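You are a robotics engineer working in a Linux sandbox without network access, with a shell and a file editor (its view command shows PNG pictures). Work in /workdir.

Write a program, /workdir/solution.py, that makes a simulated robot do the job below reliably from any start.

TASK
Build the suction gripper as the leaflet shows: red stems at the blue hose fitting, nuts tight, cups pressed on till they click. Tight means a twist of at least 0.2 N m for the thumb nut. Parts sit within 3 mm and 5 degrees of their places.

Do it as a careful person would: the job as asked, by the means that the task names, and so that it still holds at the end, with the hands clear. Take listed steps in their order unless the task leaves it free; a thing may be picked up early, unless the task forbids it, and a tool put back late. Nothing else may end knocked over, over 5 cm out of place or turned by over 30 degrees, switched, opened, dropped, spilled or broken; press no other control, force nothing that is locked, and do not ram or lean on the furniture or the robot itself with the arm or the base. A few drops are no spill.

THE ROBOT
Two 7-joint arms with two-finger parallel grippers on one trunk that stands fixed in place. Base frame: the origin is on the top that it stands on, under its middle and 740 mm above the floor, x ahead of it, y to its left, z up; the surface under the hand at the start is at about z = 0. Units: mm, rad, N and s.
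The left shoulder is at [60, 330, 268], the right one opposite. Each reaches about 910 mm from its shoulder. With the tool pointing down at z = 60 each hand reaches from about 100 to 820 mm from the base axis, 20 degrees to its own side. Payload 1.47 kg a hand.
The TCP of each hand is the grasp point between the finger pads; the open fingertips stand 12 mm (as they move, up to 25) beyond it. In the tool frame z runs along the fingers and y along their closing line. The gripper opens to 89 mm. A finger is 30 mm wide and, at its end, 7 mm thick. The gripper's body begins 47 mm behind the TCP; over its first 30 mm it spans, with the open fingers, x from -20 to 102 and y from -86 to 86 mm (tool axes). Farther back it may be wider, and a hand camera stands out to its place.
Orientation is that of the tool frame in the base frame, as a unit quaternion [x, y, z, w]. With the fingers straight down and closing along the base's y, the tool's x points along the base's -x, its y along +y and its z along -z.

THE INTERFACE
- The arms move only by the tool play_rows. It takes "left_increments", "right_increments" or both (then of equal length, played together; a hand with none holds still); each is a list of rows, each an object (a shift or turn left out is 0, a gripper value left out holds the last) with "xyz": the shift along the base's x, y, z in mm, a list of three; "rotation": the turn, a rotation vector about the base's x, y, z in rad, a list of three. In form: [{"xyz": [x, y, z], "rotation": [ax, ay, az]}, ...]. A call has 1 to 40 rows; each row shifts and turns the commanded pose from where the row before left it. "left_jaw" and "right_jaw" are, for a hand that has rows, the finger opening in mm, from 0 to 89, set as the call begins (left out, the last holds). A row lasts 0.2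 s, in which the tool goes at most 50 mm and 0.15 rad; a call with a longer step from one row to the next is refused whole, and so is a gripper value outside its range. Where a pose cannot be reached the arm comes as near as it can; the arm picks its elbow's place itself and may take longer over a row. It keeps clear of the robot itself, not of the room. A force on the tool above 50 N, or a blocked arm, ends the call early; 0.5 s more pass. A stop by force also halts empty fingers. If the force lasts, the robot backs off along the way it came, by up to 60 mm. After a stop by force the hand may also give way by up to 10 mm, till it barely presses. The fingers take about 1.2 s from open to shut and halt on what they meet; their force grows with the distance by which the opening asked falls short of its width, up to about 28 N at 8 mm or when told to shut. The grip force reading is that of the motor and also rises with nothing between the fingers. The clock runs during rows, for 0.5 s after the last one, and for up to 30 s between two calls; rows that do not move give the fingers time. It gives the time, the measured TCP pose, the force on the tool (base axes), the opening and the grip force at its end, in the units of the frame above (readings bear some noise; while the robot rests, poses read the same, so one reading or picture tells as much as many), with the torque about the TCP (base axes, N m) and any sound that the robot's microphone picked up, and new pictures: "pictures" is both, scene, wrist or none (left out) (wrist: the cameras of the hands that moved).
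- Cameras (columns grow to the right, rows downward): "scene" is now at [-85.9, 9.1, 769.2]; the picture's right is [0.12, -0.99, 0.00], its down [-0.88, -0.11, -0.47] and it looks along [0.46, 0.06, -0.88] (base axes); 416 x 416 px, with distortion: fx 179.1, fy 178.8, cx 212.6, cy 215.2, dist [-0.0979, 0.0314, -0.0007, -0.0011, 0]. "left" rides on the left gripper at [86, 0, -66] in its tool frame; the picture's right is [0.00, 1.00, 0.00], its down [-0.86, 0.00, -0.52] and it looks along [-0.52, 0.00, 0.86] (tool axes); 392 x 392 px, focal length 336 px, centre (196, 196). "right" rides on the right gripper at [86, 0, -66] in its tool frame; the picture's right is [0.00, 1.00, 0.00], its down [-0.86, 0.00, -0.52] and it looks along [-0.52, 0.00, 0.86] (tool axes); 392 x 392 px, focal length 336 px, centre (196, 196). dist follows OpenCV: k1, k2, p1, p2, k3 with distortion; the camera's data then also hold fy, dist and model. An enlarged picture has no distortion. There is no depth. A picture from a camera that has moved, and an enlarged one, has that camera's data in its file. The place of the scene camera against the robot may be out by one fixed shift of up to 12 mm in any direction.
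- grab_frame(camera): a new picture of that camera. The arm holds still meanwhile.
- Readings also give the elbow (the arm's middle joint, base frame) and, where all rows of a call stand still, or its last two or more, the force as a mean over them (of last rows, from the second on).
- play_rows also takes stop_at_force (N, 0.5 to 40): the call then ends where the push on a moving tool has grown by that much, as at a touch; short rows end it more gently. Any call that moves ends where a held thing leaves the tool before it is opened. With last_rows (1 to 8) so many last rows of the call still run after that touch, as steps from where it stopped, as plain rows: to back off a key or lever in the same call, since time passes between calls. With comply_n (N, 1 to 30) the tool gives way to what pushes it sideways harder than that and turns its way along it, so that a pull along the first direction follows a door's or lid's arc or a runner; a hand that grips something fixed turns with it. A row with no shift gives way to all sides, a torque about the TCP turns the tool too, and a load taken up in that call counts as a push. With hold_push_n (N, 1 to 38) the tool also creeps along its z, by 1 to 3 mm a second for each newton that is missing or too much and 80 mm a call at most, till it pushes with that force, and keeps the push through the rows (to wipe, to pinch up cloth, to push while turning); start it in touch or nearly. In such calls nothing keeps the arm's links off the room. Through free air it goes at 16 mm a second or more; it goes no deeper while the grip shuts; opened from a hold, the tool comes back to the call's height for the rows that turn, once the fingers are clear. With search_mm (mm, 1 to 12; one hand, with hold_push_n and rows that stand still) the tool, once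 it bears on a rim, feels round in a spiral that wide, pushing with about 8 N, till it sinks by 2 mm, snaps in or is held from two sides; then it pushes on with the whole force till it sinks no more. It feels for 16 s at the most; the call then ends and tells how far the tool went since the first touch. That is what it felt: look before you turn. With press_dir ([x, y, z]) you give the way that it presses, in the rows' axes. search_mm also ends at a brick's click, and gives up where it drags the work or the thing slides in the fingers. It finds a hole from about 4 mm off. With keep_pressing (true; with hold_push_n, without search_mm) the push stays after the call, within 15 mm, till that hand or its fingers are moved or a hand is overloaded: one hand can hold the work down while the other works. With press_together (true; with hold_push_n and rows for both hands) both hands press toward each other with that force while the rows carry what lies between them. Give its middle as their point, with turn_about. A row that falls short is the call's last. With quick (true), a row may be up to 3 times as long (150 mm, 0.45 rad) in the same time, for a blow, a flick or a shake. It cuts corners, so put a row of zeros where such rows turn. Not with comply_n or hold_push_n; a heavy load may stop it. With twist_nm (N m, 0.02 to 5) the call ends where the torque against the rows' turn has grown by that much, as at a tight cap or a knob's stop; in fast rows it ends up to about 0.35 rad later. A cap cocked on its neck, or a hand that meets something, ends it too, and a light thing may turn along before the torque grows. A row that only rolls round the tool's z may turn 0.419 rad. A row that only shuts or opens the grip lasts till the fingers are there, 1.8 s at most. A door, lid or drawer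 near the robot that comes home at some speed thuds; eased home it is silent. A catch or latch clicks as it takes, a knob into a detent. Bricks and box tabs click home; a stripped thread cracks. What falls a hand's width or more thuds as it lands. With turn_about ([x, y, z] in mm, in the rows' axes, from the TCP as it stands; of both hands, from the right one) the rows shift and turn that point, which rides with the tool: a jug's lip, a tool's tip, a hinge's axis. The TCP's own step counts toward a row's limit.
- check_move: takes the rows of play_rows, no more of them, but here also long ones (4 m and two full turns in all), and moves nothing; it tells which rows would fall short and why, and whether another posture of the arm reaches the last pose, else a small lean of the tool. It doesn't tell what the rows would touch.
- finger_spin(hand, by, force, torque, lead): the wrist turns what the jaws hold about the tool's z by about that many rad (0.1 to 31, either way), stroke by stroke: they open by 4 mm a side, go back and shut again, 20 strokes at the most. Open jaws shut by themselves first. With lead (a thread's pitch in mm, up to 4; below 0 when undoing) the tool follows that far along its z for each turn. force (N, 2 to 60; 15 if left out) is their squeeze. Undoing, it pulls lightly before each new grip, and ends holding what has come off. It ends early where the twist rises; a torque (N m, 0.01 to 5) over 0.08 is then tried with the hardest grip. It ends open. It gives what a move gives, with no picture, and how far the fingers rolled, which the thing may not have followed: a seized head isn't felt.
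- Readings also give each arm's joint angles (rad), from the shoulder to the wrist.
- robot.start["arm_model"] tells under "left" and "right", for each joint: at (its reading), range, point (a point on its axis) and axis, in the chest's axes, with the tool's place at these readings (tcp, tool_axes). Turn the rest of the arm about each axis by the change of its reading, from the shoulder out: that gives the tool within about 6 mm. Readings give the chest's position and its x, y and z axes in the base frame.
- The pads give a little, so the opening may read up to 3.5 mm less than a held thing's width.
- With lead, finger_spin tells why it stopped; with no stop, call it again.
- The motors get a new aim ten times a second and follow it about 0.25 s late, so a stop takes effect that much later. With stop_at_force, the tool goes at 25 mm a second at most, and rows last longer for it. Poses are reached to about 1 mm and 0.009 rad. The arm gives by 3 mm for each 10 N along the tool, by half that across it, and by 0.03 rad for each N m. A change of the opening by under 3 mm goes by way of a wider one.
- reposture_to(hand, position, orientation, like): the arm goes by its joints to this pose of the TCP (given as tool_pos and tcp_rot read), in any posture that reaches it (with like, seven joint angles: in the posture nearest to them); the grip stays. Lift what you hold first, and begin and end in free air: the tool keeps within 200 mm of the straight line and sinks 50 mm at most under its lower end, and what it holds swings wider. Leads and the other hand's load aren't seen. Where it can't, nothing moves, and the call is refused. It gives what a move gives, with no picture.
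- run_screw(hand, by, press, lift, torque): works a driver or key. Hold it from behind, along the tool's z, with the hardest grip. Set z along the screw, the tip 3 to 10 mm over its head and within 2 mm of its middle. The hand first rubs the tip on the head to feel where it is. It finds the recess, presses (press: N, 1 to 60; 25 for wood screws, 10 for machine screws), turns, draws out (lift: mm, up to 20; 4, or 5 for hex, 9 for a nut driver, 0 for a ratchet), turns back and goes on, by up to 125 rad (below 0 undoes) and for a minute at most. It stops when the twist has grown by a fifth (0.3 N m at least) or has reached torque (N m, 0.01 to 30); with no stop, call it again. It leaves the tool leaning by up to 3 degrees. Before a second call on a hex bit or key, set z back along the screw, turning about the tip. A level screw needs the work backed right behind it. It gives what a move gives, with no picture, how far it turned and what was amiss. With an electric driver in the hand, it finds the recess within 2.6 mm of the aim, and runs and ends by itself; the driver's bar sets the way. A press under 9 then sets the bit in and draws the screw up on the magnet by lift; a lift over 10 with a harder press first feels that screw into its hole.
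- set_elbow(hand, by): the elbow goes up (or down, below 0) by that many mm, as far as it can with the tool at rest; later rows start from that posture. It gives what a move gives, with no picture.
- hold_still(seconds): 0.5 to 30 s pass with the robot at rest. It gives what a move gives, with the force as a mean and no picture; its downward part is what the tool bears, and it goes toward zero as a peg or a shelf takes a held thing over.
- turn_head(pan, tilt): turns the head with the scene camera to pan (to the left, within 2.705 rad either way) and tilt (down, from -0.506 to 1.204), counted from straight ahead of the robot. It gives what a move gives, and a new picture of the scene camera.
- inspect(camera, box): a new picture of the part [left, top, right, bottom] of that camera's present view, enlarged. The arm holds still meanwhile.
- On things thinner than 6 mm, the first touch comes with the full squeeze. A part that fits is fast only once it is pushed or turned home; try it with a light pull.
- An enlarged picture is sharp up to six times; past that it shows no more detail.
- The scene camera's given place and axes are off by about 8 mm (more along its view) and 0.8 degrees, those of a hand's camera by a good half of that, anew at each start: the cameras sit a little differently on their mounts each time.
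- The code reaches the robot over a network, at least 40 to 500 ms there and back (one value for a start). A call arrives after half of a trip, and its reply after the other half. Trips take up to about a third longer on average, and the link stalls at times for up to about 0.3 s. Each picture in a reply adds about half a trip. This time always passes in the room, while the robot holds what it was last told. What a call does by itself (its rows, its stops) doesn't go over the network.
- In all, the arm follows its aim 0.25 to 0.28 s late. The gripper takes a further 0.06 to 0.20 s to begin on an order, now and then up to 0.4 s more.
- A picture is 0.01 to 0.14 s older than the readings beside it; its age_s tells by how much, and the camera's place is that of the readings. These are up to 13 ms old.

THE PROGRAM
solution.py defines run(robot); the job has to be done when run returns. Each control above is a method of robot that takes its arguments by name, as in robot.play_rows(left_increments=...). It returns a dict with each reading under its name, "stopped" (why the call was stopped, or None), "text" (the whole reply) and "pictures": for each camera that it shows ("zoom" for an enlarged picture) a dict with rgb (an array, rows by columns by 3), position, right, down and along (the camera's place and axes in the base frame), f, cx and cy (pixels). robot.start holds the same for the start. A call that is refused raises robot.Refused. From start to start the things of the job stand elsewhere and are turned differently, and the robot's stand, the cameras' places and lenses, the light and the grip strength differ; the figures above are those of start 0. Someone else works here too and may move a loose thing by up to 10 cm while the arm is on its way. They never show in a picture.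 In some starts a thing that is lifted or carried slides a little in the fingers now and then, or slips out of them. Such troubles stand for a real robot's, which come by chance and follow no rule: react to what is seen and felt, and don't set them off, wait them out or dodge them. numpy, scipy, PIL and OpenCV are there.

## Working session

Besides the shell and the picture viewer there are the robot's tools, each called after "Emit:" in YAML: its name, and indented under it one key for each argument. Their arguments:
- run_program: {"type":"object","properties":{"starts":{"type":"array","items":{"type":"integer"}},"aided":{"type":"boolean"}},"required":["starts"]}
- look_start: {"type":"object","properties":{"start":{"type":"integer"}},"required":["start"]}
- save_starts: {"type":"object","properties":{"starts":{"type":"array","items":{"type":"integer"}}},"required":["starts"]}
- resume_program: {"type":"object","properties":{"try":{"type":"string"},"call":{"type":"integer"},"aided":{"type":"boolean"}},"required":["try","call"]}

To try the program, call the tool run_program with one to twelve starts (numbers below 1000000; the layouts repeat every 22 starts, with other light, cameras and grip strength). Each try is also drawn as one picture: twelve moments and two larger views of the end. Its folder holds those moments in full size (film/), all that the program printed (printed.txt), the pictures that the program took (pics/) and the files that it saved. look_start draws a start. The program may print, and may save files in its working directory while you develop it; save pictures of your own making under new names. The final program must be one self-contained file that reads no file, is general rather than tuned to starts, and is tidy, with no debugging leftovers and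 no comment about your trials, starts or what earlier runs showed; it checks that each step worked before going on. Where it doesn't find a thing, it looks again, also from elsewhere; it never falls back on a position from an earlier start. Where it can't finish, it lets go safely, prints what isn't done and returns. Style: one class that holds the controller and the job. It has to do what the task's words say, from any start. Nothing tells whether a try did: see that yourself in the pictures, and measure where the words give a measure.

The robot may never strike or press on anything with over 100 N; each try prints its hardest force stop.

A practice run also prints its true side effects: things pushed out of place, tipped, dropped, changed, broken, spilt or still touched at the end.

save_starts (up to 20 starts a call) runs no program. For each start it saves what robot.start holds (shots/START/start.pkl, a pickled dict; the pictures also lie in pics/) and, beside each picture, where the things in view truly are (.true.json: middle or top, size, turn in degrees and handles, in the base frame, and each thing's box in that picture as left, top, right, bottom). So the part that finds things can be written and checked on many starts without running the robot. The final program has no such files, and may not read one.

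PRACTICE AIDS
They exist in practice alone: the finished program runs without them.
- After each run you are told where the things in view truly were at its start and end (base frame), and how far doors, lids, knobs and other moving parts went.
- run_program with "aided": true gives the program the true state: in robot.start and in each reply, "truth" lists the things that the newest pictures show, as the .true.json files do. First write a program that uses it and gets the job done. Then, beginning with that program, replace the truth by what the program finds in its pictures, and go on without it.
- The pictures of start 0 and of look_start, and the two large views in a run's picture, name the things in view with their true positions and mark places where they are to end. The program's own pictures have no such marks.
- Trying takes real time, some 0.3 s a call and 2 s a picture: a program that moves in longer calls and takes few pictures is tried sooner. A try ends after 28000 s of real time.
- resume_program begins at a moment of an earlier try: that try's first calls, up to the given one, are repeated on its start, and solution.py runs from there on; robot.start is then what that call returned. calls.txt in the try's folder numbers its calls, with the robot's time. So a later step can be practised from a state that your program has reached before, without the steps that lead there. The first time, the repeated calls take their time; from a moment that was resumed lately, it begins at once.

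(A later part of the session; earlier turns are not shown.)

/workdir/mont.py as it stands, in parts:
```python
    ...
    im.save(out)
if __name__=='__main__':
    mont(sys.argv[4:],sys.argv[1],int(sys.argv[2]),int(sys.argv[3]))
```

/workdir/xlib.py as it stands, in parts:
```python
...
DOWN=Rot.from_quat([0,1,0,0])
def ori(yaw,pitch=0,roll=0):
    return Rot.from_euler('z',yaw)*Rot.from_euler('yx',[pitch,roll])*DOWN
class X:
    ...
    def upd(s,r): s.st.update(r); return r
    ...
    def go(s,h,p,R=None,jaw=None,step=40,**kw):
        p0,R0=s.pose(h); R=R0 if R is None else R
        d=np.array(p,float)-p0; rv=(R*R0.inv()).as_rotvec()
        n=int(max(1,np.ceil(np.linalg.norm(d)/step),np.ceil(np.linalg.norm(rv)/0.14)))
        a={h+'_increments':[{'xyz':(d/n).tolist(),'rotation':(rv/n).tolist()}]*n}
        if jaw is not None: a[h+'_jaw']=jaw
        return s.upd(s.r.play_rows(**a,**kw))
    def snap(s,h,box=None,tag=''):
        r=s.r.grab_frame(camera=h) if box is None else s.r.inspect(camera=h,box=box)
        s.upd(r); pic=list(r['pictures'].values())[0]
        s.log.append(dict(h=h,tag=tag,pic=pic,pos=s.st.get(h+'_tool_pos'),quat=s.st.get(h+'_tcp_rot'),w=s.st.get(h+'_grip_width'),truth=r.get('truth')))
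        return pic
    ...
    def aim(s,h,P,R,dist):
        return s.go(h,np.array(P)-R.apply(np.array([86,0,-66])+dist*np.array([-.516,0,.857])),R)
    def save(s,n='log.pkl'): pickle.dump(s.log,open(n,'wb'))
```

View /workdir/v/a.png

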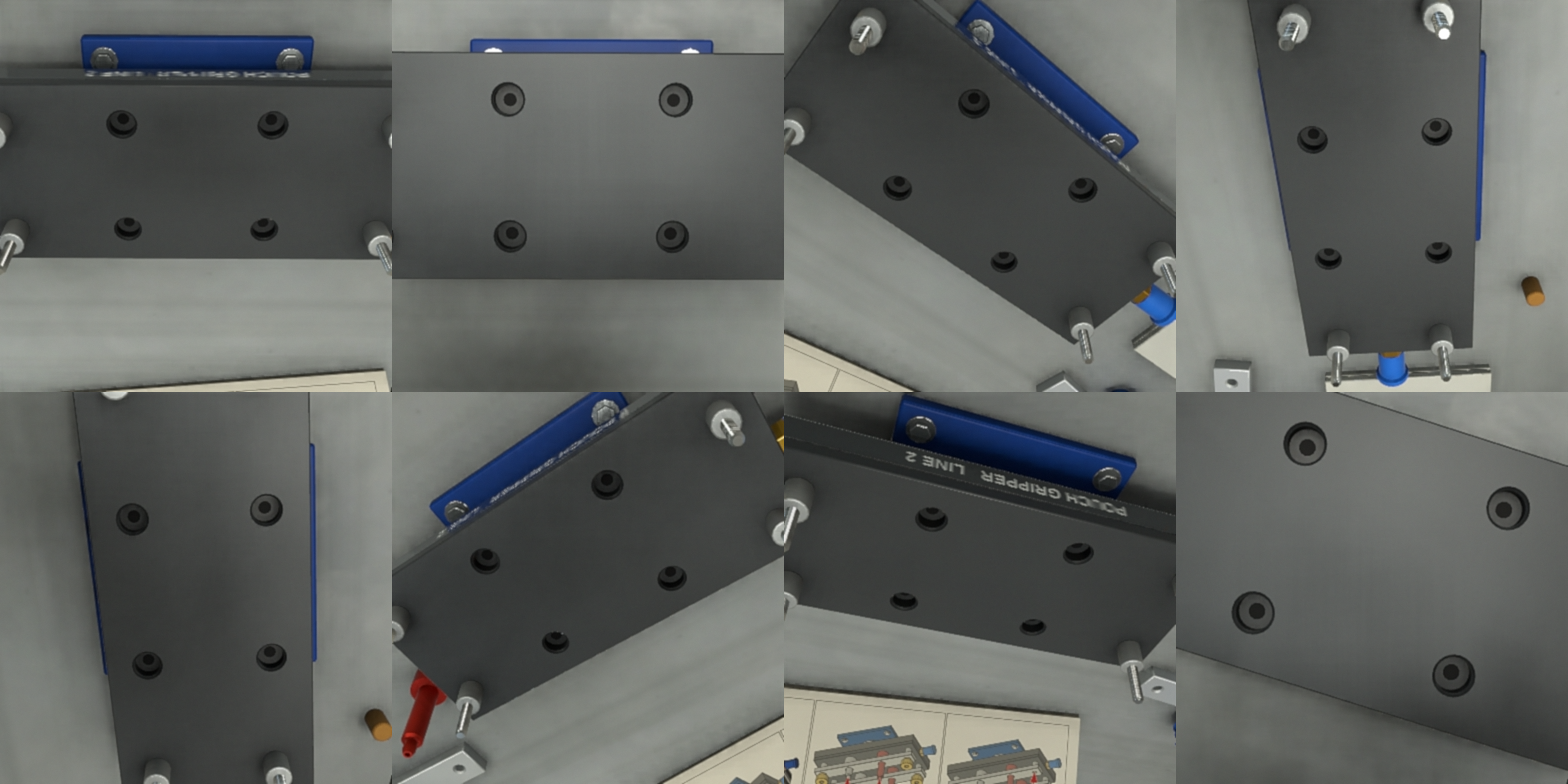

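View /workdir/v/b.png

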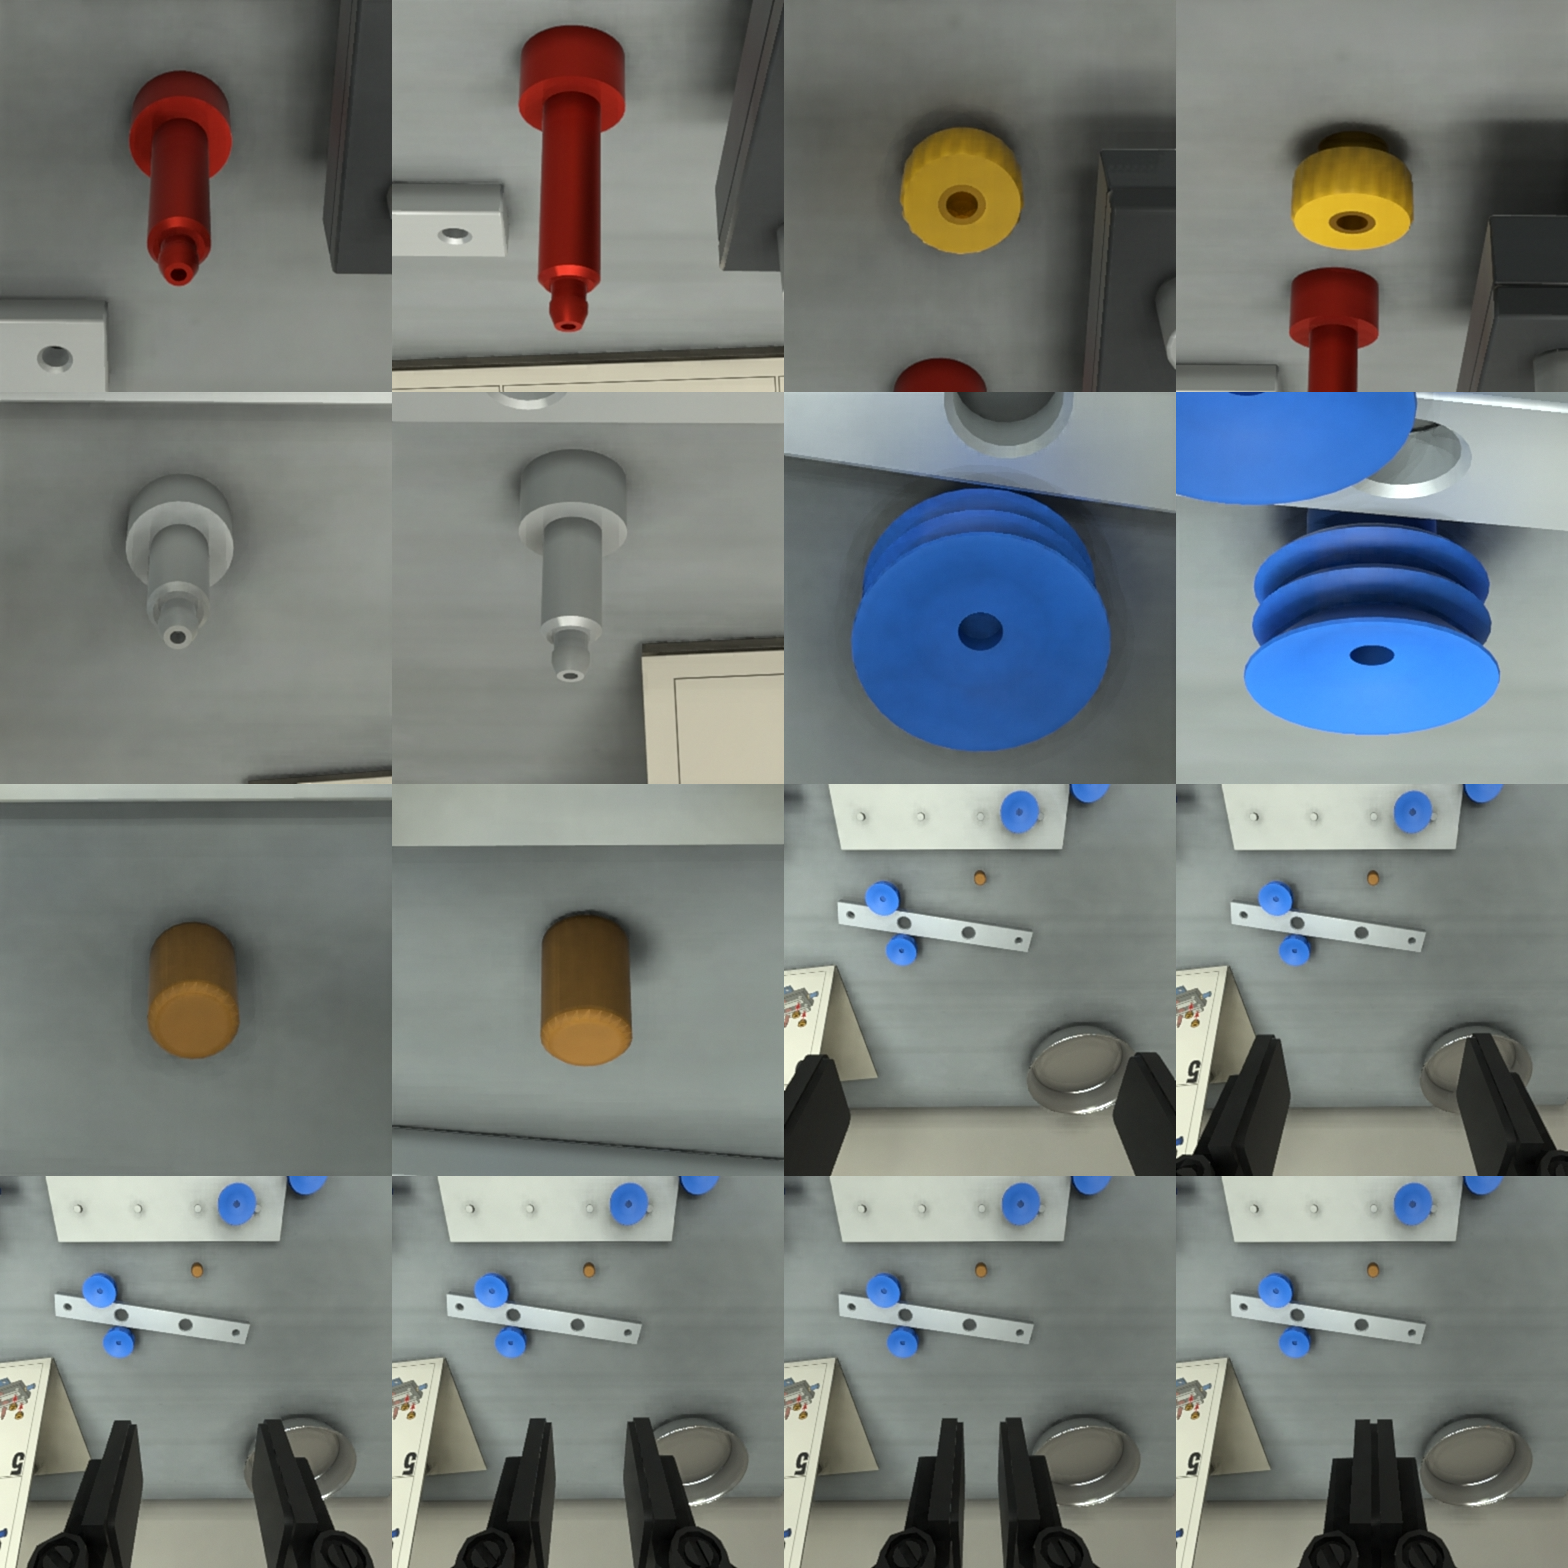

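```bash
cd /workdir; cat > ba0.py <<'E'
import pickle,numpy as np,cv2
from scipy.spatial.transform import Rotation as Rot
from scipy.optimize import least_squares
from scipy.ndimage import map_coordinates, gaussian_filter
L=[l for l in pickle.load(open('runs/003_start0/log.pkl','rb')) if l['tag']=='manz']
apx=[[(122,124),(272,124),(128,228),(264,229)],[(116,99),(283,99),(118,236),(280,236)],[(189,103),(298,189),(113,187),(220,261)],[(260,131),(262,252),(136,138),(152,258)],[(266,118),(271,264),(132,127),(147,272)],[(93,168),(215,92),(163,249),(279,186)],[(148,126),(294,160),(119,208),(248,234)],[(129,51),(332,116),(77,220),(278,283)]]
edges=[]
for l,a in zip(L,apx):
    g=gaussian_filter(l['pic']['rgb'].astype(float).mean(2),0.6); E=[]
    for (u,v) in a:
        th=np.linspace(0,2*np.pi,48,endpoint=False); r=np.arange(4,30,.1)
        prof=map_coordinates(g,[v+np.outer(np.sin(th),r),u+np.outer(np.cos(th),r)],order=3)
        bg=np.median(prof[:,-30:],1)[:,None]
        pts=[]
        for t,p,b in zip(th,prof,bg):
            k=np.where(p<b*0.75)[0]
            if len(k): pts.append([u+r[k[-1]]*np.cos(t),v+r[k[-1]]*np.sin(t)])
        E.append(np.array(pts))
    edges.append(E)
RC=np.array([[0,1,0],[-.857,0,-.516],[-.516,0,.857]]).T; RC/=np.linalg.norm(RC,axis=0)
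def cam(l,mode):
    p=l['pic']
    if mode=='cam': return p['position'],np.array([p['right'],p['down'],p['along']]).T
    R=Rot.from_quat(l['quat']).as_matrix(); return l['pos']+R@[86,0,-66],R@RC
for mode in('cam','tool'):
    def res(x,per=False):
        out=[]
        for l,E in zip(L,edges):
            c,R=cam(l,mode); c=c+R@x[:3]; R=R@Rot.from_rotvec(x[3:6]).as_matrix(); p=l['pic']; o=[]
            for k,e in enumerate(E):
                d=np.c_[(e[:,0]+.5-p['cx'])/p['f'],(e[:,1]+.5-p['cy'])/p['f'],np.ones(len(e))]@R.T
                P=c+d*((x[6]-c[2])/d[:,2:])
                q=P[:,:2]-x[8+2*k:10+2*k]
                rr=np.linalg.norm(q,axis=1); out.append(rr-x[7]); o.append(2*np.mean((rr-x[7])[:,None]*q/rr[:,None],0))
            if per: print(np.round(o,2).tolist())
        return np.concatenate(out)
    x0=np.r_[np.zeros(6),45,7,280,45,280,120,340,45,340,120]
    s=least_squares(res,x0,loss='soft_l1',f_scale=.3); print(mode,np.round(s.x,3),np.sqrt(np.mean(s.fun**2))); res(s.x,True)
E
python3 ba0.py; python3 -c "
import pickle
from PIL import Image
L=[l for l in pickle.load(open('runs/003_start0/log.pkl','rb')) if l['tag']=='manz']
im=Image.new('RGB',(1200,400))
for i,(k,u,v) in enumerate([(7,129,51),(0,122,124),(6,148,126)]):
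    im.paste(Image.fromarray(L[k]['pic']['rgb']).crop((u-30,v-30,u+30,v+30)).point(lambda p:min(255,p*2)).resize((400,400),Image.BICUBIC),(i*400,0))
im.save('v/a.png')"
```

```text
cam [ 3.32400e+00  1.84600e+00 -6.32100e+00 -5.00000e-03  5.00000e-03
 -6.00000e-03  4.84570e+01  7.32700e+00  2.69940e+02  5.38500e+01
  2.69751e+02  1.25757e+02  3.29861e+02  5.39980e+01  3.29673e+02
  1.25919e+02] 1.4395439384535995
[[0.07, 0.03], [0.16, 0.05], [0.17, 0.01], [0.3, 0.02]]
[[0.03, 0.07], [0.02, 0.0], [-0.08, 0.08], [-0.08, 0.03]]
[[-0.04, -0.13], [-0.07, -0.16], [-0.06, -0.17], [-0.11, -0.11]]
[[-0.0, 0.01], [-0.01, 0.19], [0.05, 0.04], [-0.09, 0.27]]
[[-0.08, -0.04], [-0.13, 0.02], [-0.1, -0.05], [-0.12, -0.05]]
[[-0.15, 0.17], [-0.06, 0.13], [-0.14, 0.12], [-0.13, 0.1]]
[[0.09, -0.14], [-0.04, -0.18], [4.91, 0.18], [5.08, 1.03]]
[[0.12, 0.01], [0.11, -0.03], [0.04, 0.01], [0.06, -0.05]]
tool [ 4.22900e+00  1.35500e+00 -1.40590e+01 -1.30000e-02  0.00000e+00
 -2.00000e-03  5.13070e+01  7.46500e+00  2.71564e+02  5.35750e+01
  2.71821e+02  1.26678e+02  3.32626e+02  5.33650e+01  3.32895e+02
  1.26576e+02] 1.530767656722355
[[-0.27, -0.11], [-0.21, -0.32], [-0.17, -0.23], [-0.12, -0.41]]
[[-0.57, 0.52], [-0.66, 0.72], [-0.5, 0.55], [-0.65, 0.76]]
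[[0.17, 0.17], [0.08, 0.16], [0.23, 0.31], [0.16, 0.44]]
[[0.35, -0.27], [0.21, -0.24], [-0.02, -0.08], [-0.21, -0.05]]
[[0.1, -0.06], [0.1, 0.03], [-0.09, -0.11], [-0.03, -0.12]]
[[0.03, -0.22], [0.07, -0.15], [0.2, -0.56], [0.02, -0.44]]
[[-0.62, 0.23], [-0.44, 0.26], [4.82, 0.8], [5.43, 1.95]]
[[0.39, 0.03], [0.39, -0.06], [0.26, -0.05], [0.19, -0.05]]
```

View /workdir/v/a.png

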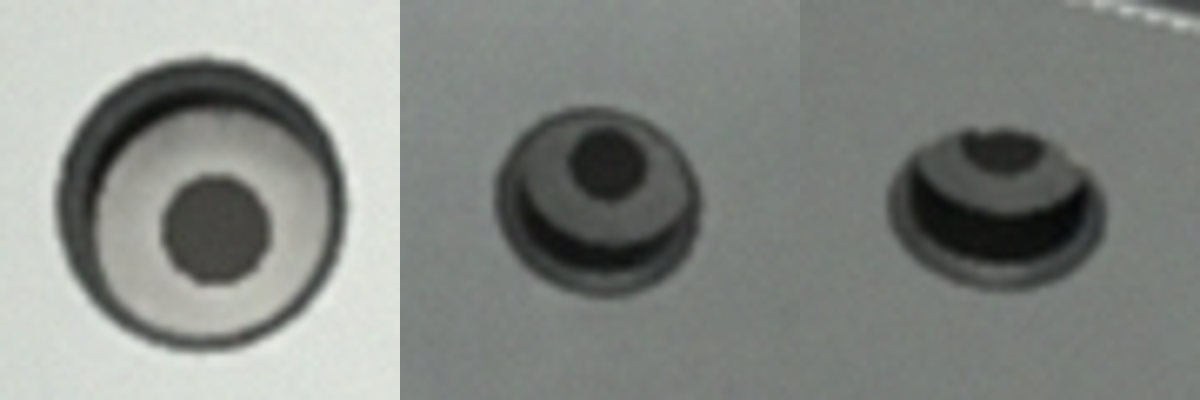

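```bash
cd /workdir; cat > meas.py <<'E'
import pickle,numpy as np,cv2
from scipy.spatial.transform import Rotation as Rot
from PIL import Image
from scipy.ndimage import map_coordinates
A=pickle.load(open('runs/003_start0/log.pkl','rb'))
cal={'right':np.array([3.324,1.846,-6.32,-.005,.005,-.006]),'left':np.zeros(6)}
exec(open('ba0.py').read().split("for mode in")[0])
edges[6]=edges[6][:2]
mode='cam'
def res(x):
    out=[]
    for l,E in zip(L,edges):
        c,R=cam(l,mode); c=c+R@x[:3]; R=R@Rot.from_rotvec(x[3:6]).as_matrix(); p=l['pic']
        for k,e in enumerate(E):
            d=np.c_[(e[:,0]+.5-p['cx'])/p['f'],(e[:,1]+.5-p['cy'])/p['f'],np.ones(len(e))]@R.T
            P=c+d*((x[6]-c[2])/d[:,2:]); q=P[:,:2]-x[8+2*k:10+2*k]
            out.append(np.linalg.norm(q,axis=1)-x[7])
    return np.concatenate(out)
s=least_squares(res,np.r_[np.zeros(6),45,7,280,45,280,120,340,45,340,120],loss='cauchy',f_scale=.15); print(s.x.round(4)); cal['right']=s.x[:6]
def C(l):
    p=l['pic']; c,R=cam(l,'cam'); x=cal[l['h']]
    return c+R@x[:3],R@Rot.from_rotvec(x[3:6]).as_matrix(),p['f'],p['cx'],p['cy']
def proj(l,P):
    c,R,f,cx,cy=C(l); q=(np.asarray(P)-c)@R
    return np.stack([cx-.5+f*q[...,0]/q[...,2],cy-.5+f*q[...,1]/q[...,2]],-1)
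def rect(l,O,U,V,nu,nv,sc):
    a,b=np.meshgrid(np.arange(nu[0]*sc,nu[1]*sc)/sc,np.arange(nv[1]*sc,nv[0]*sc,-1)/sc)
    uv=proj(l,np.array(O)+a[...,None]*np.array(U)+b[...,None]*np.array(V)).astype(np.float32)
    im=cv2.remap(l['pic']['rgb'],uv[...,0],uv[...,1],cv2.INTER_CUBIC)
    for t in range(int(np.ceil(nv[0]/5))*5,nv[1],5):
        y=int((nv[1]-t)*sc); cv2.line(im,(0,y),(12,y),(255,255,0),1); cv2.putText(im,str(t),(14,y+4),0,.4,(255,255,0))
    for t in range(int(np.ceil(nu[0]/5))*5,nu[1],5):
        x=int((t-nu[0])*sc); cv2.line(im,(x,0),(x,12),(255,255,0),1); cv2.putText(im,str(t),(x-8,24),0,.35,(255,255,0))
    return im
if __name__=='__main__':
    P=[l for l in A if l['tag']=='part']
    ims=[]
    for l,O in ((P[1],[338,-53,0]),(P[3],[270,-47,0]),(P[5],[453,-208,0])):
        ims.append(rect(l,O,[0,1,0],[0,0,1],(-20,20),(-10,75),10))
    ims.append(rect(L[6],[270,-7,48],[0,1,0],[0,0,1],(-20,20),(-10,75),10))
    Image.fromarray(np.hstack(ims)).save('v/a.png')
    M=[l for l in A if l['tag']=='man']
    Image.fromarray(np.vstack([rect(M[k],[300,90,48],[0,1,0],[1,0,0],(-150,150),(-70,70),5) for k in (1,4)])).save('v/b.png')
E
python3 meas.py
```

```text
[ 3.404300e+00  1.669500e+00 -6.677500e+00 -5.300000e-03  4.300000e-03
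 -9.100000e-03  4.840300e+01  7.358200e+00  2.699762e+02  5.370970e+01
  2.695970e+02  1.257181e+02  3.299530e+02  5.402230e+01  3.295718e+02
  1.260439e+02]
```

View /workdir/v/a.png

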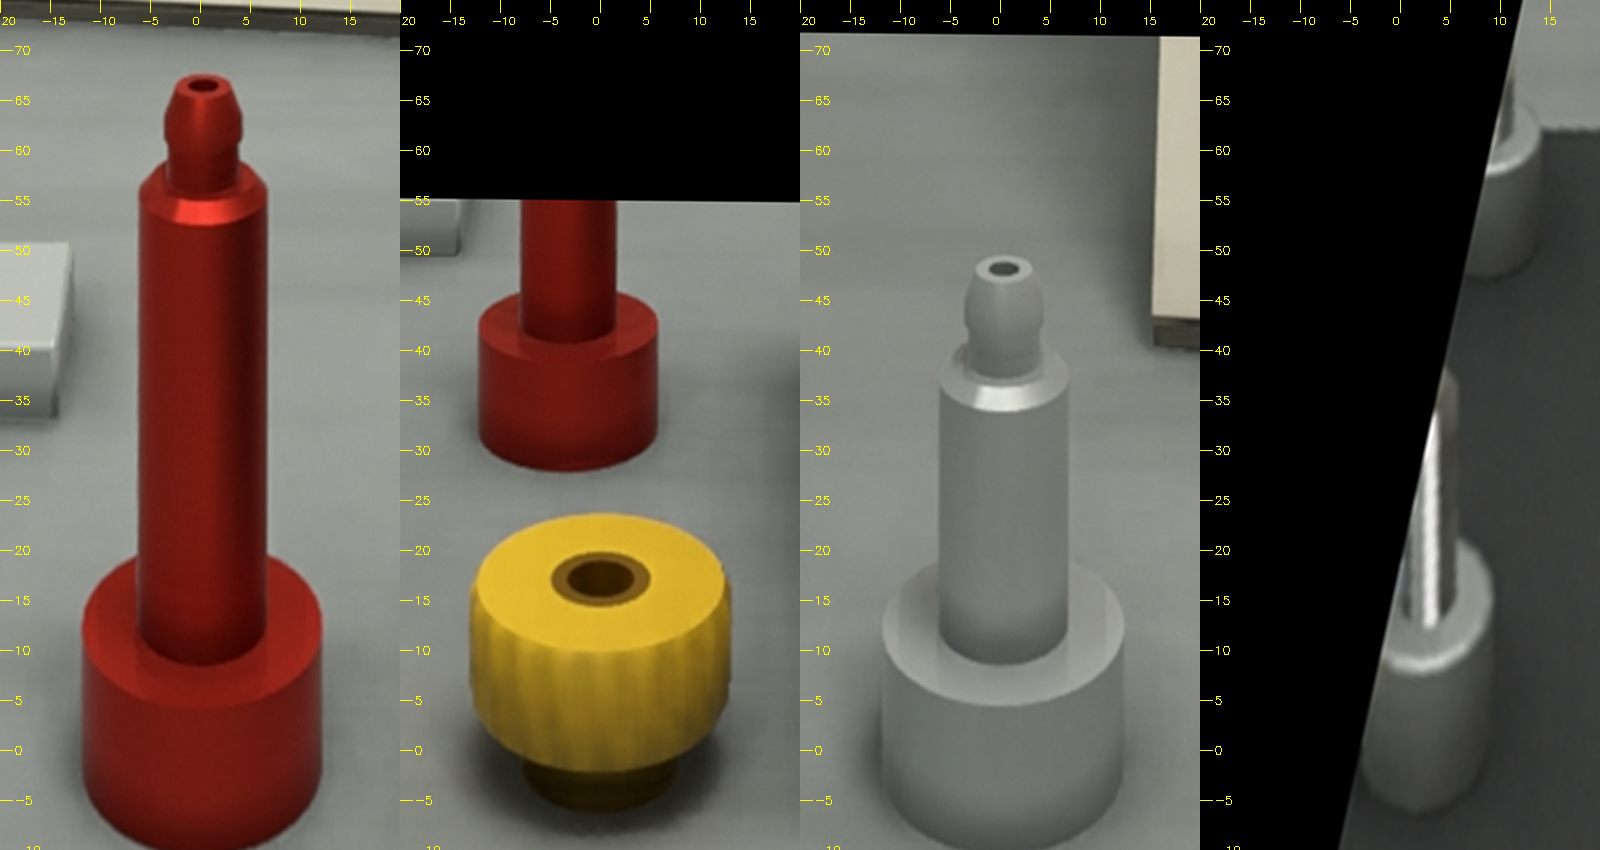

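View /workdir/v/b.png

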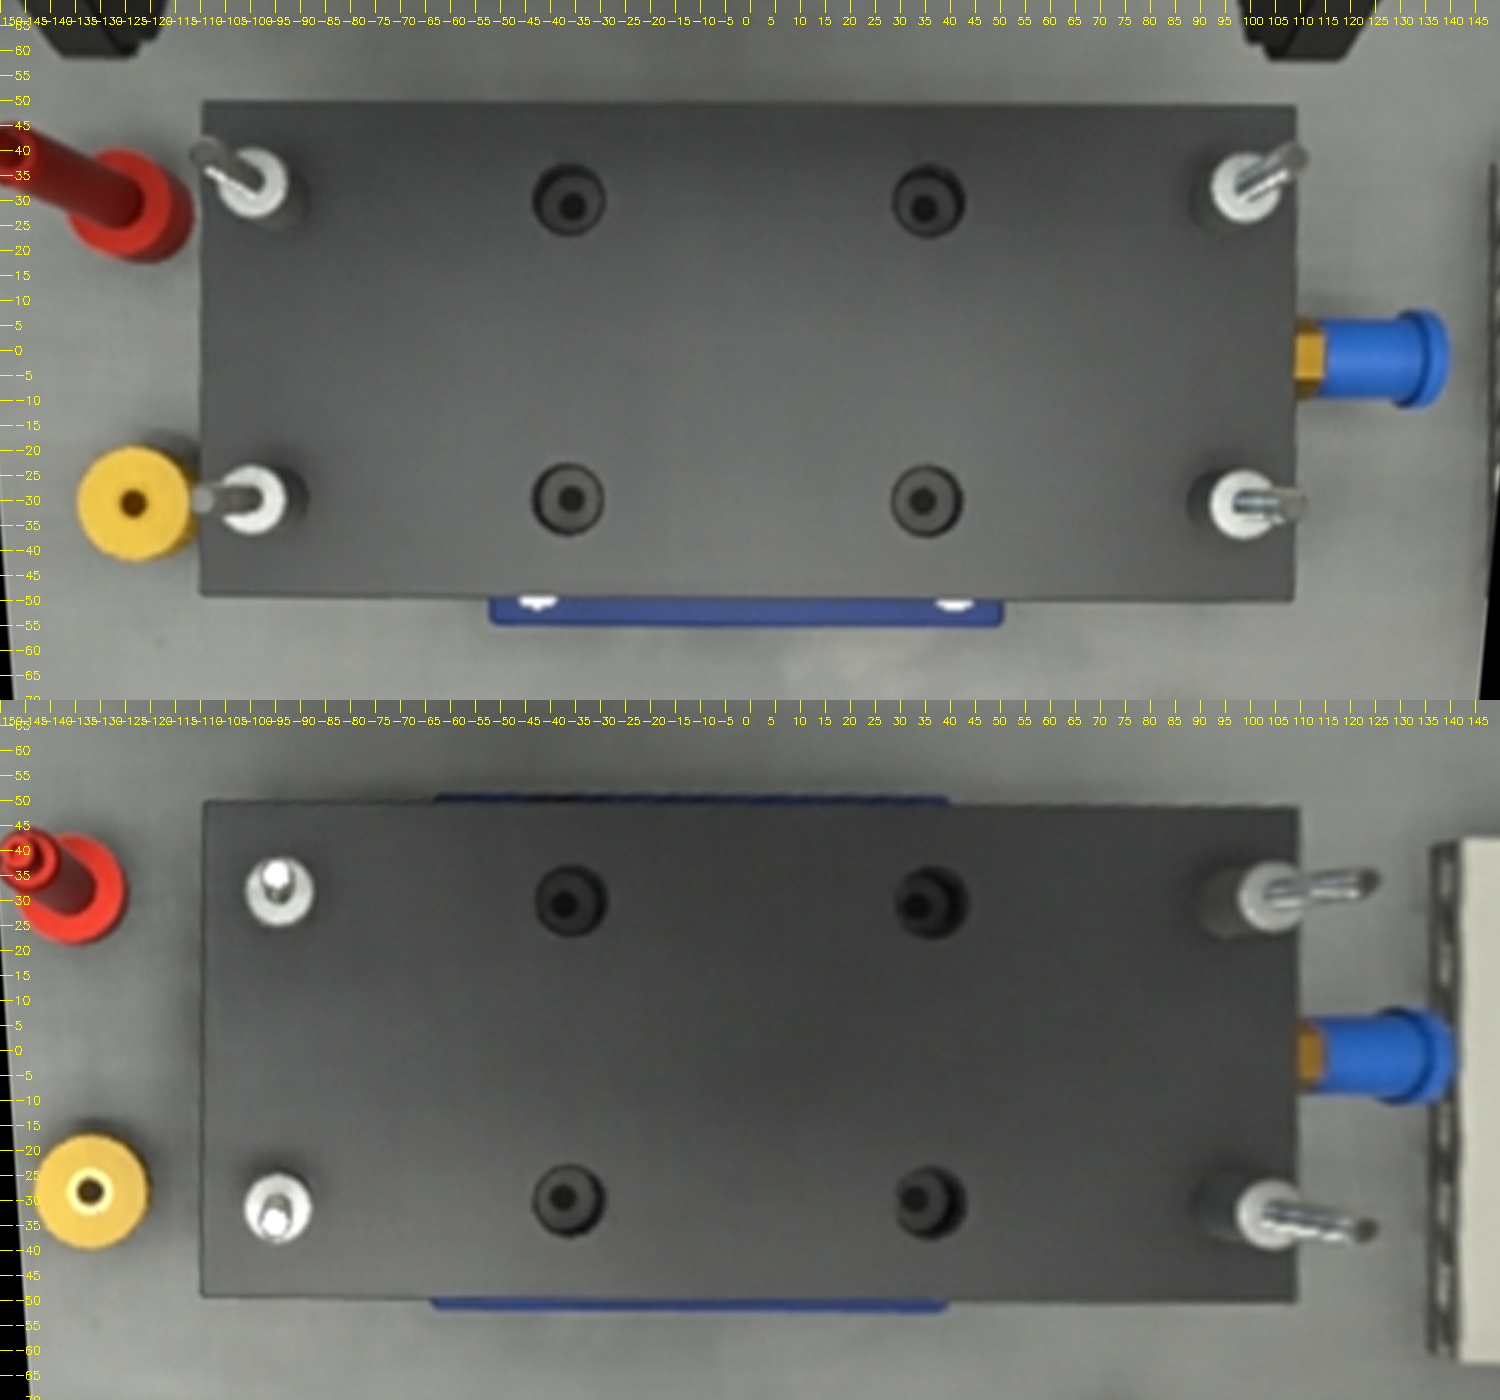

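```bash
cd /workdir; cat xlib.py > solution.py; cat >> solution.py <<'E'
RC=np.array([[0,1,0],[-.8567,0,-.5158],[-.5158,0,.8567]]).T
def tp(pic):
    R=np.array([pic['right'],pic['down'],pic['along']]).T@RC.T
    return pic['position']-R@[86,0,-66],(Rot.from_matrix(R)*DOWN.inv()).as_rotvec()
def run(robot):
    np.set_printoptions(precision=2,suppress=True)
    x=X(robot)
    x.go('left',[380,520,330])
    def show(h,tag):
        p,rv=tp(x.snap(h)); print(tag,x.st[h+'_tool_pos'],p,rv*1000,x.st[h+'_wrist_force'])
    def inc(h,d,n=1,rot=(0,0,0),**kw):
        return x.upd(robot.play_rows(**{h+'_increments':[{'xyz':list(d),'rotation':list(rot)}]*n},**kw))
    for h,P in (('right',[330,-350,150]),('left',[450,520,150])):
        x.go(h,P,ori(0),jaw=20); show(h,'go')
        x.upd(robot.hold_still(seconds=1)); show(h,'still')
        inc(h,(0,0,0)); show(h,'0')
        for d in ((.3,0,0),(.3,0,0),(-.3,0,0),(0,.5,0),(0,-.5,0)):
            inc(h,d); show(h,str(d))
        inc(h,(0,0,0),rot=(.005,0,0)); show(h,'rot')
        inc(h,(0,0,-22),5); show(h,'down110')
        r=inc(h,(0,0,-1.5),20,stop_at_force=3); show(h,'touch'); print(r['text'] if h=='right' else r['stopped'])
        x.upd(robot.hold_still(seconds=1)); show(h,'still')
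        inc(h,(0,0,-1)); show(h,'-1');inc(h,(0,0,-1)); show(h,'-1')
        inc(h,(0,0,10)); show(h,'+10')
        inc(h,(0,0,40),5); show(h,'+200')
    x.go('left',[330,150,200],ori(0),jaw=40)
    x.go('right',[330,-250,300],ori(0),jaw=89)
    P=np.array([330,150,260.])
    x.go('right',[330,-250,300],ori(1.0))
    r=x.aim('right',P,ori(1.0,-0.9),330); x.snap('right',tag='grip')
    x.go('left',[330,150,200],ori(-0.57)); x.snap('right',tag='grip'); x.snap('left',tag='gl')
    x.go('left',[330,150,200],ori(-2.14)); x.snap('right',tag='grip'); x.snap('left',tag='gl')
    x.save()
E
```

```text
(no output)
```

Emit:
run_program:
  starts: [0]

```text
start 0: the program ran to its end; ended at 63 s after 76 calls; force stops 0; side effects: none; picture: runs/004_start0/film.png
truly, at the start (base frame, mm): long stem middle [293.0, -268.0, 34.0], turned -106.0 degrees; long stem middle [338.0, -53.0, 34.0], turned 18.0 degrees; short stem middle [453.0, -208.0, 25.0], turned -21.0 degrees; short stem middle [476.0, -324.0, 25.0], turned 97.0 degrees; clamp bar middle [435.0, 354.0, 5.0], turned -100.0 degrees; clamp bar middle [407.0, -180.0, 5.0], turned -90.0 degrees; thumb nut middle [270.0, -47.0, 9.0], turned -45.0 degrees; thumb nut middle [291.0, -165.0, 9.0], turned -174.0 degrees; thumb nut middle [203.0, -161.0, 9.0], turned -67.0 degrees; suction cup middle [456.0, 315.0, 13.0], turned -63.0 degrees; thumb nut middle [215.0, -360.0, 9.0], turned -101.0 degrees; suction cup middle [398.0, 303.0, 13.0], turned -29.0 degrees; leaflet middle [602.0, 30.0, 133.0], turned -84.0 degrees; steel parts dish middle [637.0, 540.0, 21.0], turned -90.0 degrees; parts board middle [292.0, 375.0, 9.0], turned -90.0 degrees
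truly, at the end (base frame, mm): dust filter middle [379.0, 403.0, 9.0], turned 131.0 degrees; dust filter middle [154.0, 416.0, 9.0], turned -172.0 degrees; long stem middle [338.0, -53.0, 34.0], turned 18.0 degrees; dust filter middle [208.0, 191.0, 9.0], turned 50.0 degrees; clamp bar middle [435.0, 354.0, 5.0], turned -100.0 degrees; clamp bar middle [407.0, -180.0, 5.0], turned -90.0 degrees; thumb nut middle [270.0, -47.0, 9.0], turned -45.0 degrees; suction cup middle [293.0, 499.0, 13.0], turned 140.0 degrees; thumb nut middle [291.0, -165.0, 9.0], turned -174.0 degrees; suction cup middle [317.0, 437.0, 23.0], turned 101.0 degrees; thumb nut middle [203.0, -161.0, 9.0], turned -67.0 degrees; suction cup middle [456.0, 315.0, 13.0], turned -63.0 degrees; thumb nut middle [215.0, -360.0, 9.0], turned -101.0 degrees; suction cup middle [398.0, 303.0, 13.0], turned -29.0 degrees; parts board middle [292.0, 375.0, 9.0], turned -90.0 degrees; leaflet middle [602.0, 30.0, 133.0], turned -84.0 degrees
, 0.03]
right_grip_width: 20.1
right_grip_force: 0.0
right_joint angles: [0.475, -0.199, -0.639, 2.943, -0.323, 0.379, -2.997]
right_elbow: [59.7, -365.5, 564.0]
right joints allow a turn about the tool's z of: [6.283, -0.698]
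chest position: [0.2, 0.1, 267.9]
chest axes: [[1.0, 0.0, 0.0], [0.0, 1.0, 0.0], [0.0, 0.0, 1.0]]
head pan, tilt: [0.122, 1.084]
stopped in row 12 (right hand): the force on the tool changed by as much as was asked; the commanded pose now lies on the row's line, as far along as the tool got
still [330.4, -349.8, 25.3] [ 328.21 -350.2    26.1 ] [1.02 1.25 2.76] [1.1, 0.8, 0.5]
-1 [330.5, -349.8, 25.3] [ 328.23 -350.21   26.03] [1.   0.89 2.65] [-0.7, 0.6, 2.7]
-1 [330.5, -349.8, 25.2] [ 328.22 -350.21   26.  ] [0.93 1.17 2.69] [-4.2, -0.1, 7.3]
+10 [330.0, -349.5, 33.6] [ 328.14 -349.91   34.23] [1.42 0.81 2.28] [0.9, 0.3, 0.4]
+200 [331.1, -349.7, 233.9] [ 329.1  -350.34  234.33] [ 7.51 -1.53  3.01] [-0.3, -0.2, -0.5]
go [449.5, 520.3, 150.6] [449.71 520.28 150.85] [2.81 2.92 4.61] [-0.6, -0.2, -0.6]
still [449.4, 520.4, 150.7] [449.61 520.57 150.99] [3.55 1.35 5.04] [0.3, 0.3, -0.2]
0 [449.4, 520.4, 150.7] [449.62 520.47 150.99] [3.55 1.3  5.09] [-0.7, -0.1, -0.3]
(0.3, 0, 0) [450.3, 520.3, 150.7] [450.7  520.51 150.77] [3.5  1.53 4.47] [0.2, 0.1, 0.1]
(0.3, 0, 0) [450.2, 520.3, 150.7] [450.6  520.63 150.77] [3.5  1.48 4.69] [-0.3, 0.5, -0.3]
(-0.3, 0, 0) [450.2, 520.3, 150.7] [450.6  520.63 150.77] [3.5  1.48 4.69] [0.1, 0.7, 0.3]
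(0, 0.5, 0) [450.2, 520.3, 150.7] [450.6  520.63 150.77] [3.5  1.48 4.69] [0.0, 0.6, -0.1]
(0, -0.5, 0) [450.2, 520.3, 150.7] [450.6  520.63 150.77] [3.5  1.53 4.68] [-0.5, -0.2, -0.4]
rot [450.2, 520.3, 150.7] [450.6  520.63 150.77] [3.5  1.48 4.69] [0.1, -0.8, -0.5]
down110 [451.0, 520.5, 38.4] [451.01 519.99  38.35] [3.03 2.92 4.59] [0.1, 0.9, 0.7]
touch [451.0, 520.1, 25.3] [451.38 520.24  25.36] [3.44 1.68 4.87] [-0.4, 0.1, 0.8]
stopped in row 12 (left hand): the force on the tool changed by as much as was asked; the commanded pose now lies on the row's line, as far along as the tool got
still [451.0, 520.1, 25.3] [451.39 520.15  25.37] [3.49 1.57 4.95] [0.3, -0.2, -0.1]
-1 [451.0, 520.2, 25.3] [451.42 520.26  25.3 ] [2.83 1.17 4.37] [-0.6, -0.1, 1.5]
-1 [451.0, 520.2, 25.3] [451.44 520.28  25.37] [ 3.08 -0.76  4.41] [-0.1, -0.5, 4.1]
+10 [451.3, 520.4, 33.8] [451.62 520.19  33.9 ] [3.88 1.12 5.01] [-0.5, 0.1, 0.6]
+200 [450.6, 516.9, 232.7] [451.08 517.17 232.77] [4.36 0.36 4.48] [-0.3, -0.9, -0.4]
```

```bash
cd /workdir; cat runs/004_start0/printed.txt | head -45
```

```text
go [328.5, -350.9, 151.0] [ 326.83 -351.48  151.08] [3.26 2.56 2.45] [-0.7, -0.3, 1.1]
still [328.7, -350.8, 150.9] [ 326.81 -351.4   151.47] [1.17 1.44 2.58] [-0.4, 0.5, 0.7]
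0 [328.7, -350.8, 150.9] [ 326.82 -351.39  151.48] [1.22 1.35 2.6 ] [0.8, -0.7, 1.1]
(0.3, 0, 0) [330.0, -350.7, 150.7] [ 327.65 -351.13  151.64] [1.09 0.72 2.29] [-0.4, 0.5, 0.5]
(0.3, 0, 0) [330.0, -350.7, 150.6] [ 327.54 -351.05  151.62] [1.07 0.94 2.22] [0.4, 0.8, 0.2]
(-0.3, 0, 0) [329.6, -349.8, 150.8] [ 327.3  -350.2   151.37] [1.17 1.53 2.58] [0.0, -0.2, -0.5]
(0, 0.5, 0) [330.7, -349.7, 150.9] [ 328.51 -349.99  151.7 ] [1.43 1.25 2.59] [-0.1, -0.5, 0.3]
(0, -0.5, 0) [330.6, -349.7, 150.8] [ 328.42 -349.98  151.59] [1.36 1.3  2.68] [-0.4, -0.3, 0.2]
rot [330.6, -349.7, 150.8] [ 328.41 -349.98  151.6 ] [1.36 1.25 2.68] [-1.1, 0.4, 0.0]
down110 [330.3, -347.8, 39.5] [ 328.02 -348.42   40.07] [0.91 2.69 2.57] [-0.2, -0.8, 0.8]
touch [330.5, -349.8, 25.3] [ 328.32 -350.19   26.1 ] [1.   1.17 2.86] [0.0, -0.4, 0.5]
t: 18.0
left_tool_pos: [380.6, 520.8, 328.7]
left_tcp_rot: [0.0, 1.0, 0.0, 0.0]
left_wrist_force: [-0.2, -0.1, 1.1]
left_moment: [0.04, 0.0, -0.01]
left_grip_width: 89.1
left_grip_force: 0.0
left_joint angles: [-0.997, -0.391, 0.374, 2.108, 0.141, 1.401, 2.47]
left_elbow: [40.9, 263.1, 557.2]
right_tool_pos: [330.5, -349.8, 25.3]
right_tcp_rot: [-0.001, 1.0, 0.0, -0.001]
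right_wrist_force: [0.0, -0.4, 0.5]
right_moment: [-0.01, -0.04, 0.03]
right_grip_width: 20.1
right_grip_force: 0.0
right_joint angles: [0.475, -0.199, -0.639, 2.943, -0.323, 0.379, -2.997]
right_elbow: [59.7, -365.5, 564.0]
right joints allow a turn about the tool's z of: [6.283, -0.698]
chest position: [0.2, 0.1, 267.9]
chest axes: [[1.0, 0.0, 0.0], [0.0, 1.0, 0.0], [0.0, 0.0, 1.0]]
head pan, tilt: [0.122, 1.084]
stopped in row 12 (right hand): the force on the tool changed by as much as was asked; the commanded pose now lies on the row's line, as far along as the tool got
still [330.4, -349.8, 25.3] [ 328.21 -350.2    26.1 ] [1.02 1.25 2.76] [1.1, 0.8, 0.5]
-1 [330.5, -349.8, 25.3] [ 328.23 -350.21   26.03] [1.   0.89 2.65] [-0.7, 0.6, 2.7]
-1 [330.5, -349.8, 25.2] [ 328.22 -350.21   26.  ] [0.93 1.17 2.69] [-4.2, -0.1, 7.3]
+10 [330.0, -349.5, 33.6] [ 328.14 -349.91   34.23] [1.42 0.81 2.28] [0.9, 0.3, 0.4]
+200 [331.1, -349.7, 233.9] [ 329.1  -350.34  234.33] [ 7.51 -1.53  3.01] [-0.3, -0.2, -0.5]
go [449.5, 520.3, 150.6] [449.71 520.28 150.85] [2.81 2.92 4.61] [-0.6, -0.2, -0.6]
still [449.4, 520.4, 150.7] [449.61 520.57 150.99] [3.55 1.35 5.04] [0.3, 0.3, -0.2]
0 [449.4, 520.4, 150.7] [449.62 520.47 150.99] [3.55 1.3  5.09] [-0.7, -0.1, -0.3]
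(0.3, 0, 0) [450.3, 520.3, 150.7] [450.7  520.51 150.77] [3.5  1.53 4.47] [0.2, 0.1, 0.1]
(0.3, 0, 0) [450.2, 520.3, 150.7] [450.6  520.63 150.77] [3.5  1.48 4.69] [-0.3, 0.5, -0.3]
(-0.3, 0, 0) [450.2, 520.3, 150.7] [450.6  520.63 150.77] [3.5  1.48 4.69] [0.1, 0.7, 0.3]
(0, 0.5, 0) [450.2, 520.3, 150.7] [450.6  520.63 150.77] [3.5  1.48 4.69] [0.0, 0.6, -0.1]
```

```bash
cd /workdir; python3 -c "
import pickle,numpy as np
from scipy.spatial.transform import Rotation as Rot
np.set_printoptions(precision=2,suppress=True)
for s in range(8):
    d=pickle.load(open(f'shots/{s}/start.pkl','rb'))
    o=[]
    for h in ('left','right'):
        p=d['pictures'][h]; R=Rot.from_quat(d[h+'_tcp_rot'])
        o+=[R.inv().apply(p['position']-d[h+'_tool_pos']),R.inv().apply(p['along'])*1000,R.inv().apply(p['right'])[[0,2]]*1000,p['f'],'dist' in p]
    print(*o,d['pictures']['scene']['f'])
"; cat > m2.py <<'E'
from meas import *
B=pickle.load(open('runs/004_start0/log.pkl','rb'))
G=[l for l in B if l['tag']=='grip']
ims=[]
for l in G[1:]:
    c=C(l)[0]; O=np.array([330,150,200.]); d=O-c; d[2]=0; d/=np.linalg.norm(d)
    ims.append(rect(l,O,[d[1],-d[0],0],[0,0,1],(-120,120),(-40,200),3))
    print(d)
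Image.fromarray(np.hstack(ims)).save('v/a.png')
E
python3 m2.py
```

```text
[ 85.9   0.  -66. ] [-515.8    1.5  856.7] [ 1.7 -0.8] 336.4 False [ 88.1  -0.5 -66.8] [-515.9    1.4  856.7] [ 1.4 -0.8] 336.4 False 179.1
[ 86.3    0.67 -66.1 ] [-517.     -2.13  856.  ] [-2.6  0.9] 336.4 False [ 86.2  -1.5 -66.5] [-516.8   -1.   856.1] [-1.4  0.3] 336.4 False 209.5
[ 85.9   0.3 -66. ] [-516.7    0.   856.2] [0.9 0.6] 336.4 False [ 88.   -1.4 -66.7] [-516.6    0.   856.2] [1.1 0.6] 336.4 False 223.0
[ 86.8  -0.7 -66. ] [-516.5    0.7  856.3] [-1.9 -1.9] 336.4 False [ 86.2   1.9 -66.7] [-515.7    0.9  856.8] [-1.5 -1.9] 336.4 False 175.2
[ 87.17  -0.73 -66.37] [-517.29   -0.89  855.84] [0.3 1.3] 336.4 False [ 85.6   1.2 -66.6] [-517.8   -0.2  855.5] [0.8 0.7] 336.4 False 196.2
[ 85.8   0.7 -66.1] [-517.8    0.1  855.5] [0.9 0.5] 336.4 False [ 87.   -2.  -66.6] [-518.1    0.2  855.3] [1.1 0.4] 336.4 False 196.9
[ 86.1   0.7 -65.9] [-517.4    1.2  855.7] [ 1.8 -0.3] 336.4 False [ 86.8  -1.4 -66.7] [-518.1    0.9  855.3] [ 1.  -0.5] 336.4 False 179.1
[ 87.2  -0.2 -66.3] [-517.4   -1.7  855.7] [-1.   1.3] 336.4 False [ 85.3   0.9 -66.4] [-516.9   -1.5  856. ] [-0.7  1.5] 336.4 False 194.3
[ 3.404300e+00  1.669500e+00 -6.677500e+00 -5.300000e-03  4.300000e-03
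 -9.100000e-03  4.840300e+01  7.358200e+00  2.699762e+02  5.370970e+01
  2.695970e+02  1.257181e+02  3.299530e+02  5.402230e+01  3.295718e+02
  1.260439e+02]
[0.55463772 0.83209194 0.        ]
[0.55463749 0.8320921  0.        ]
```

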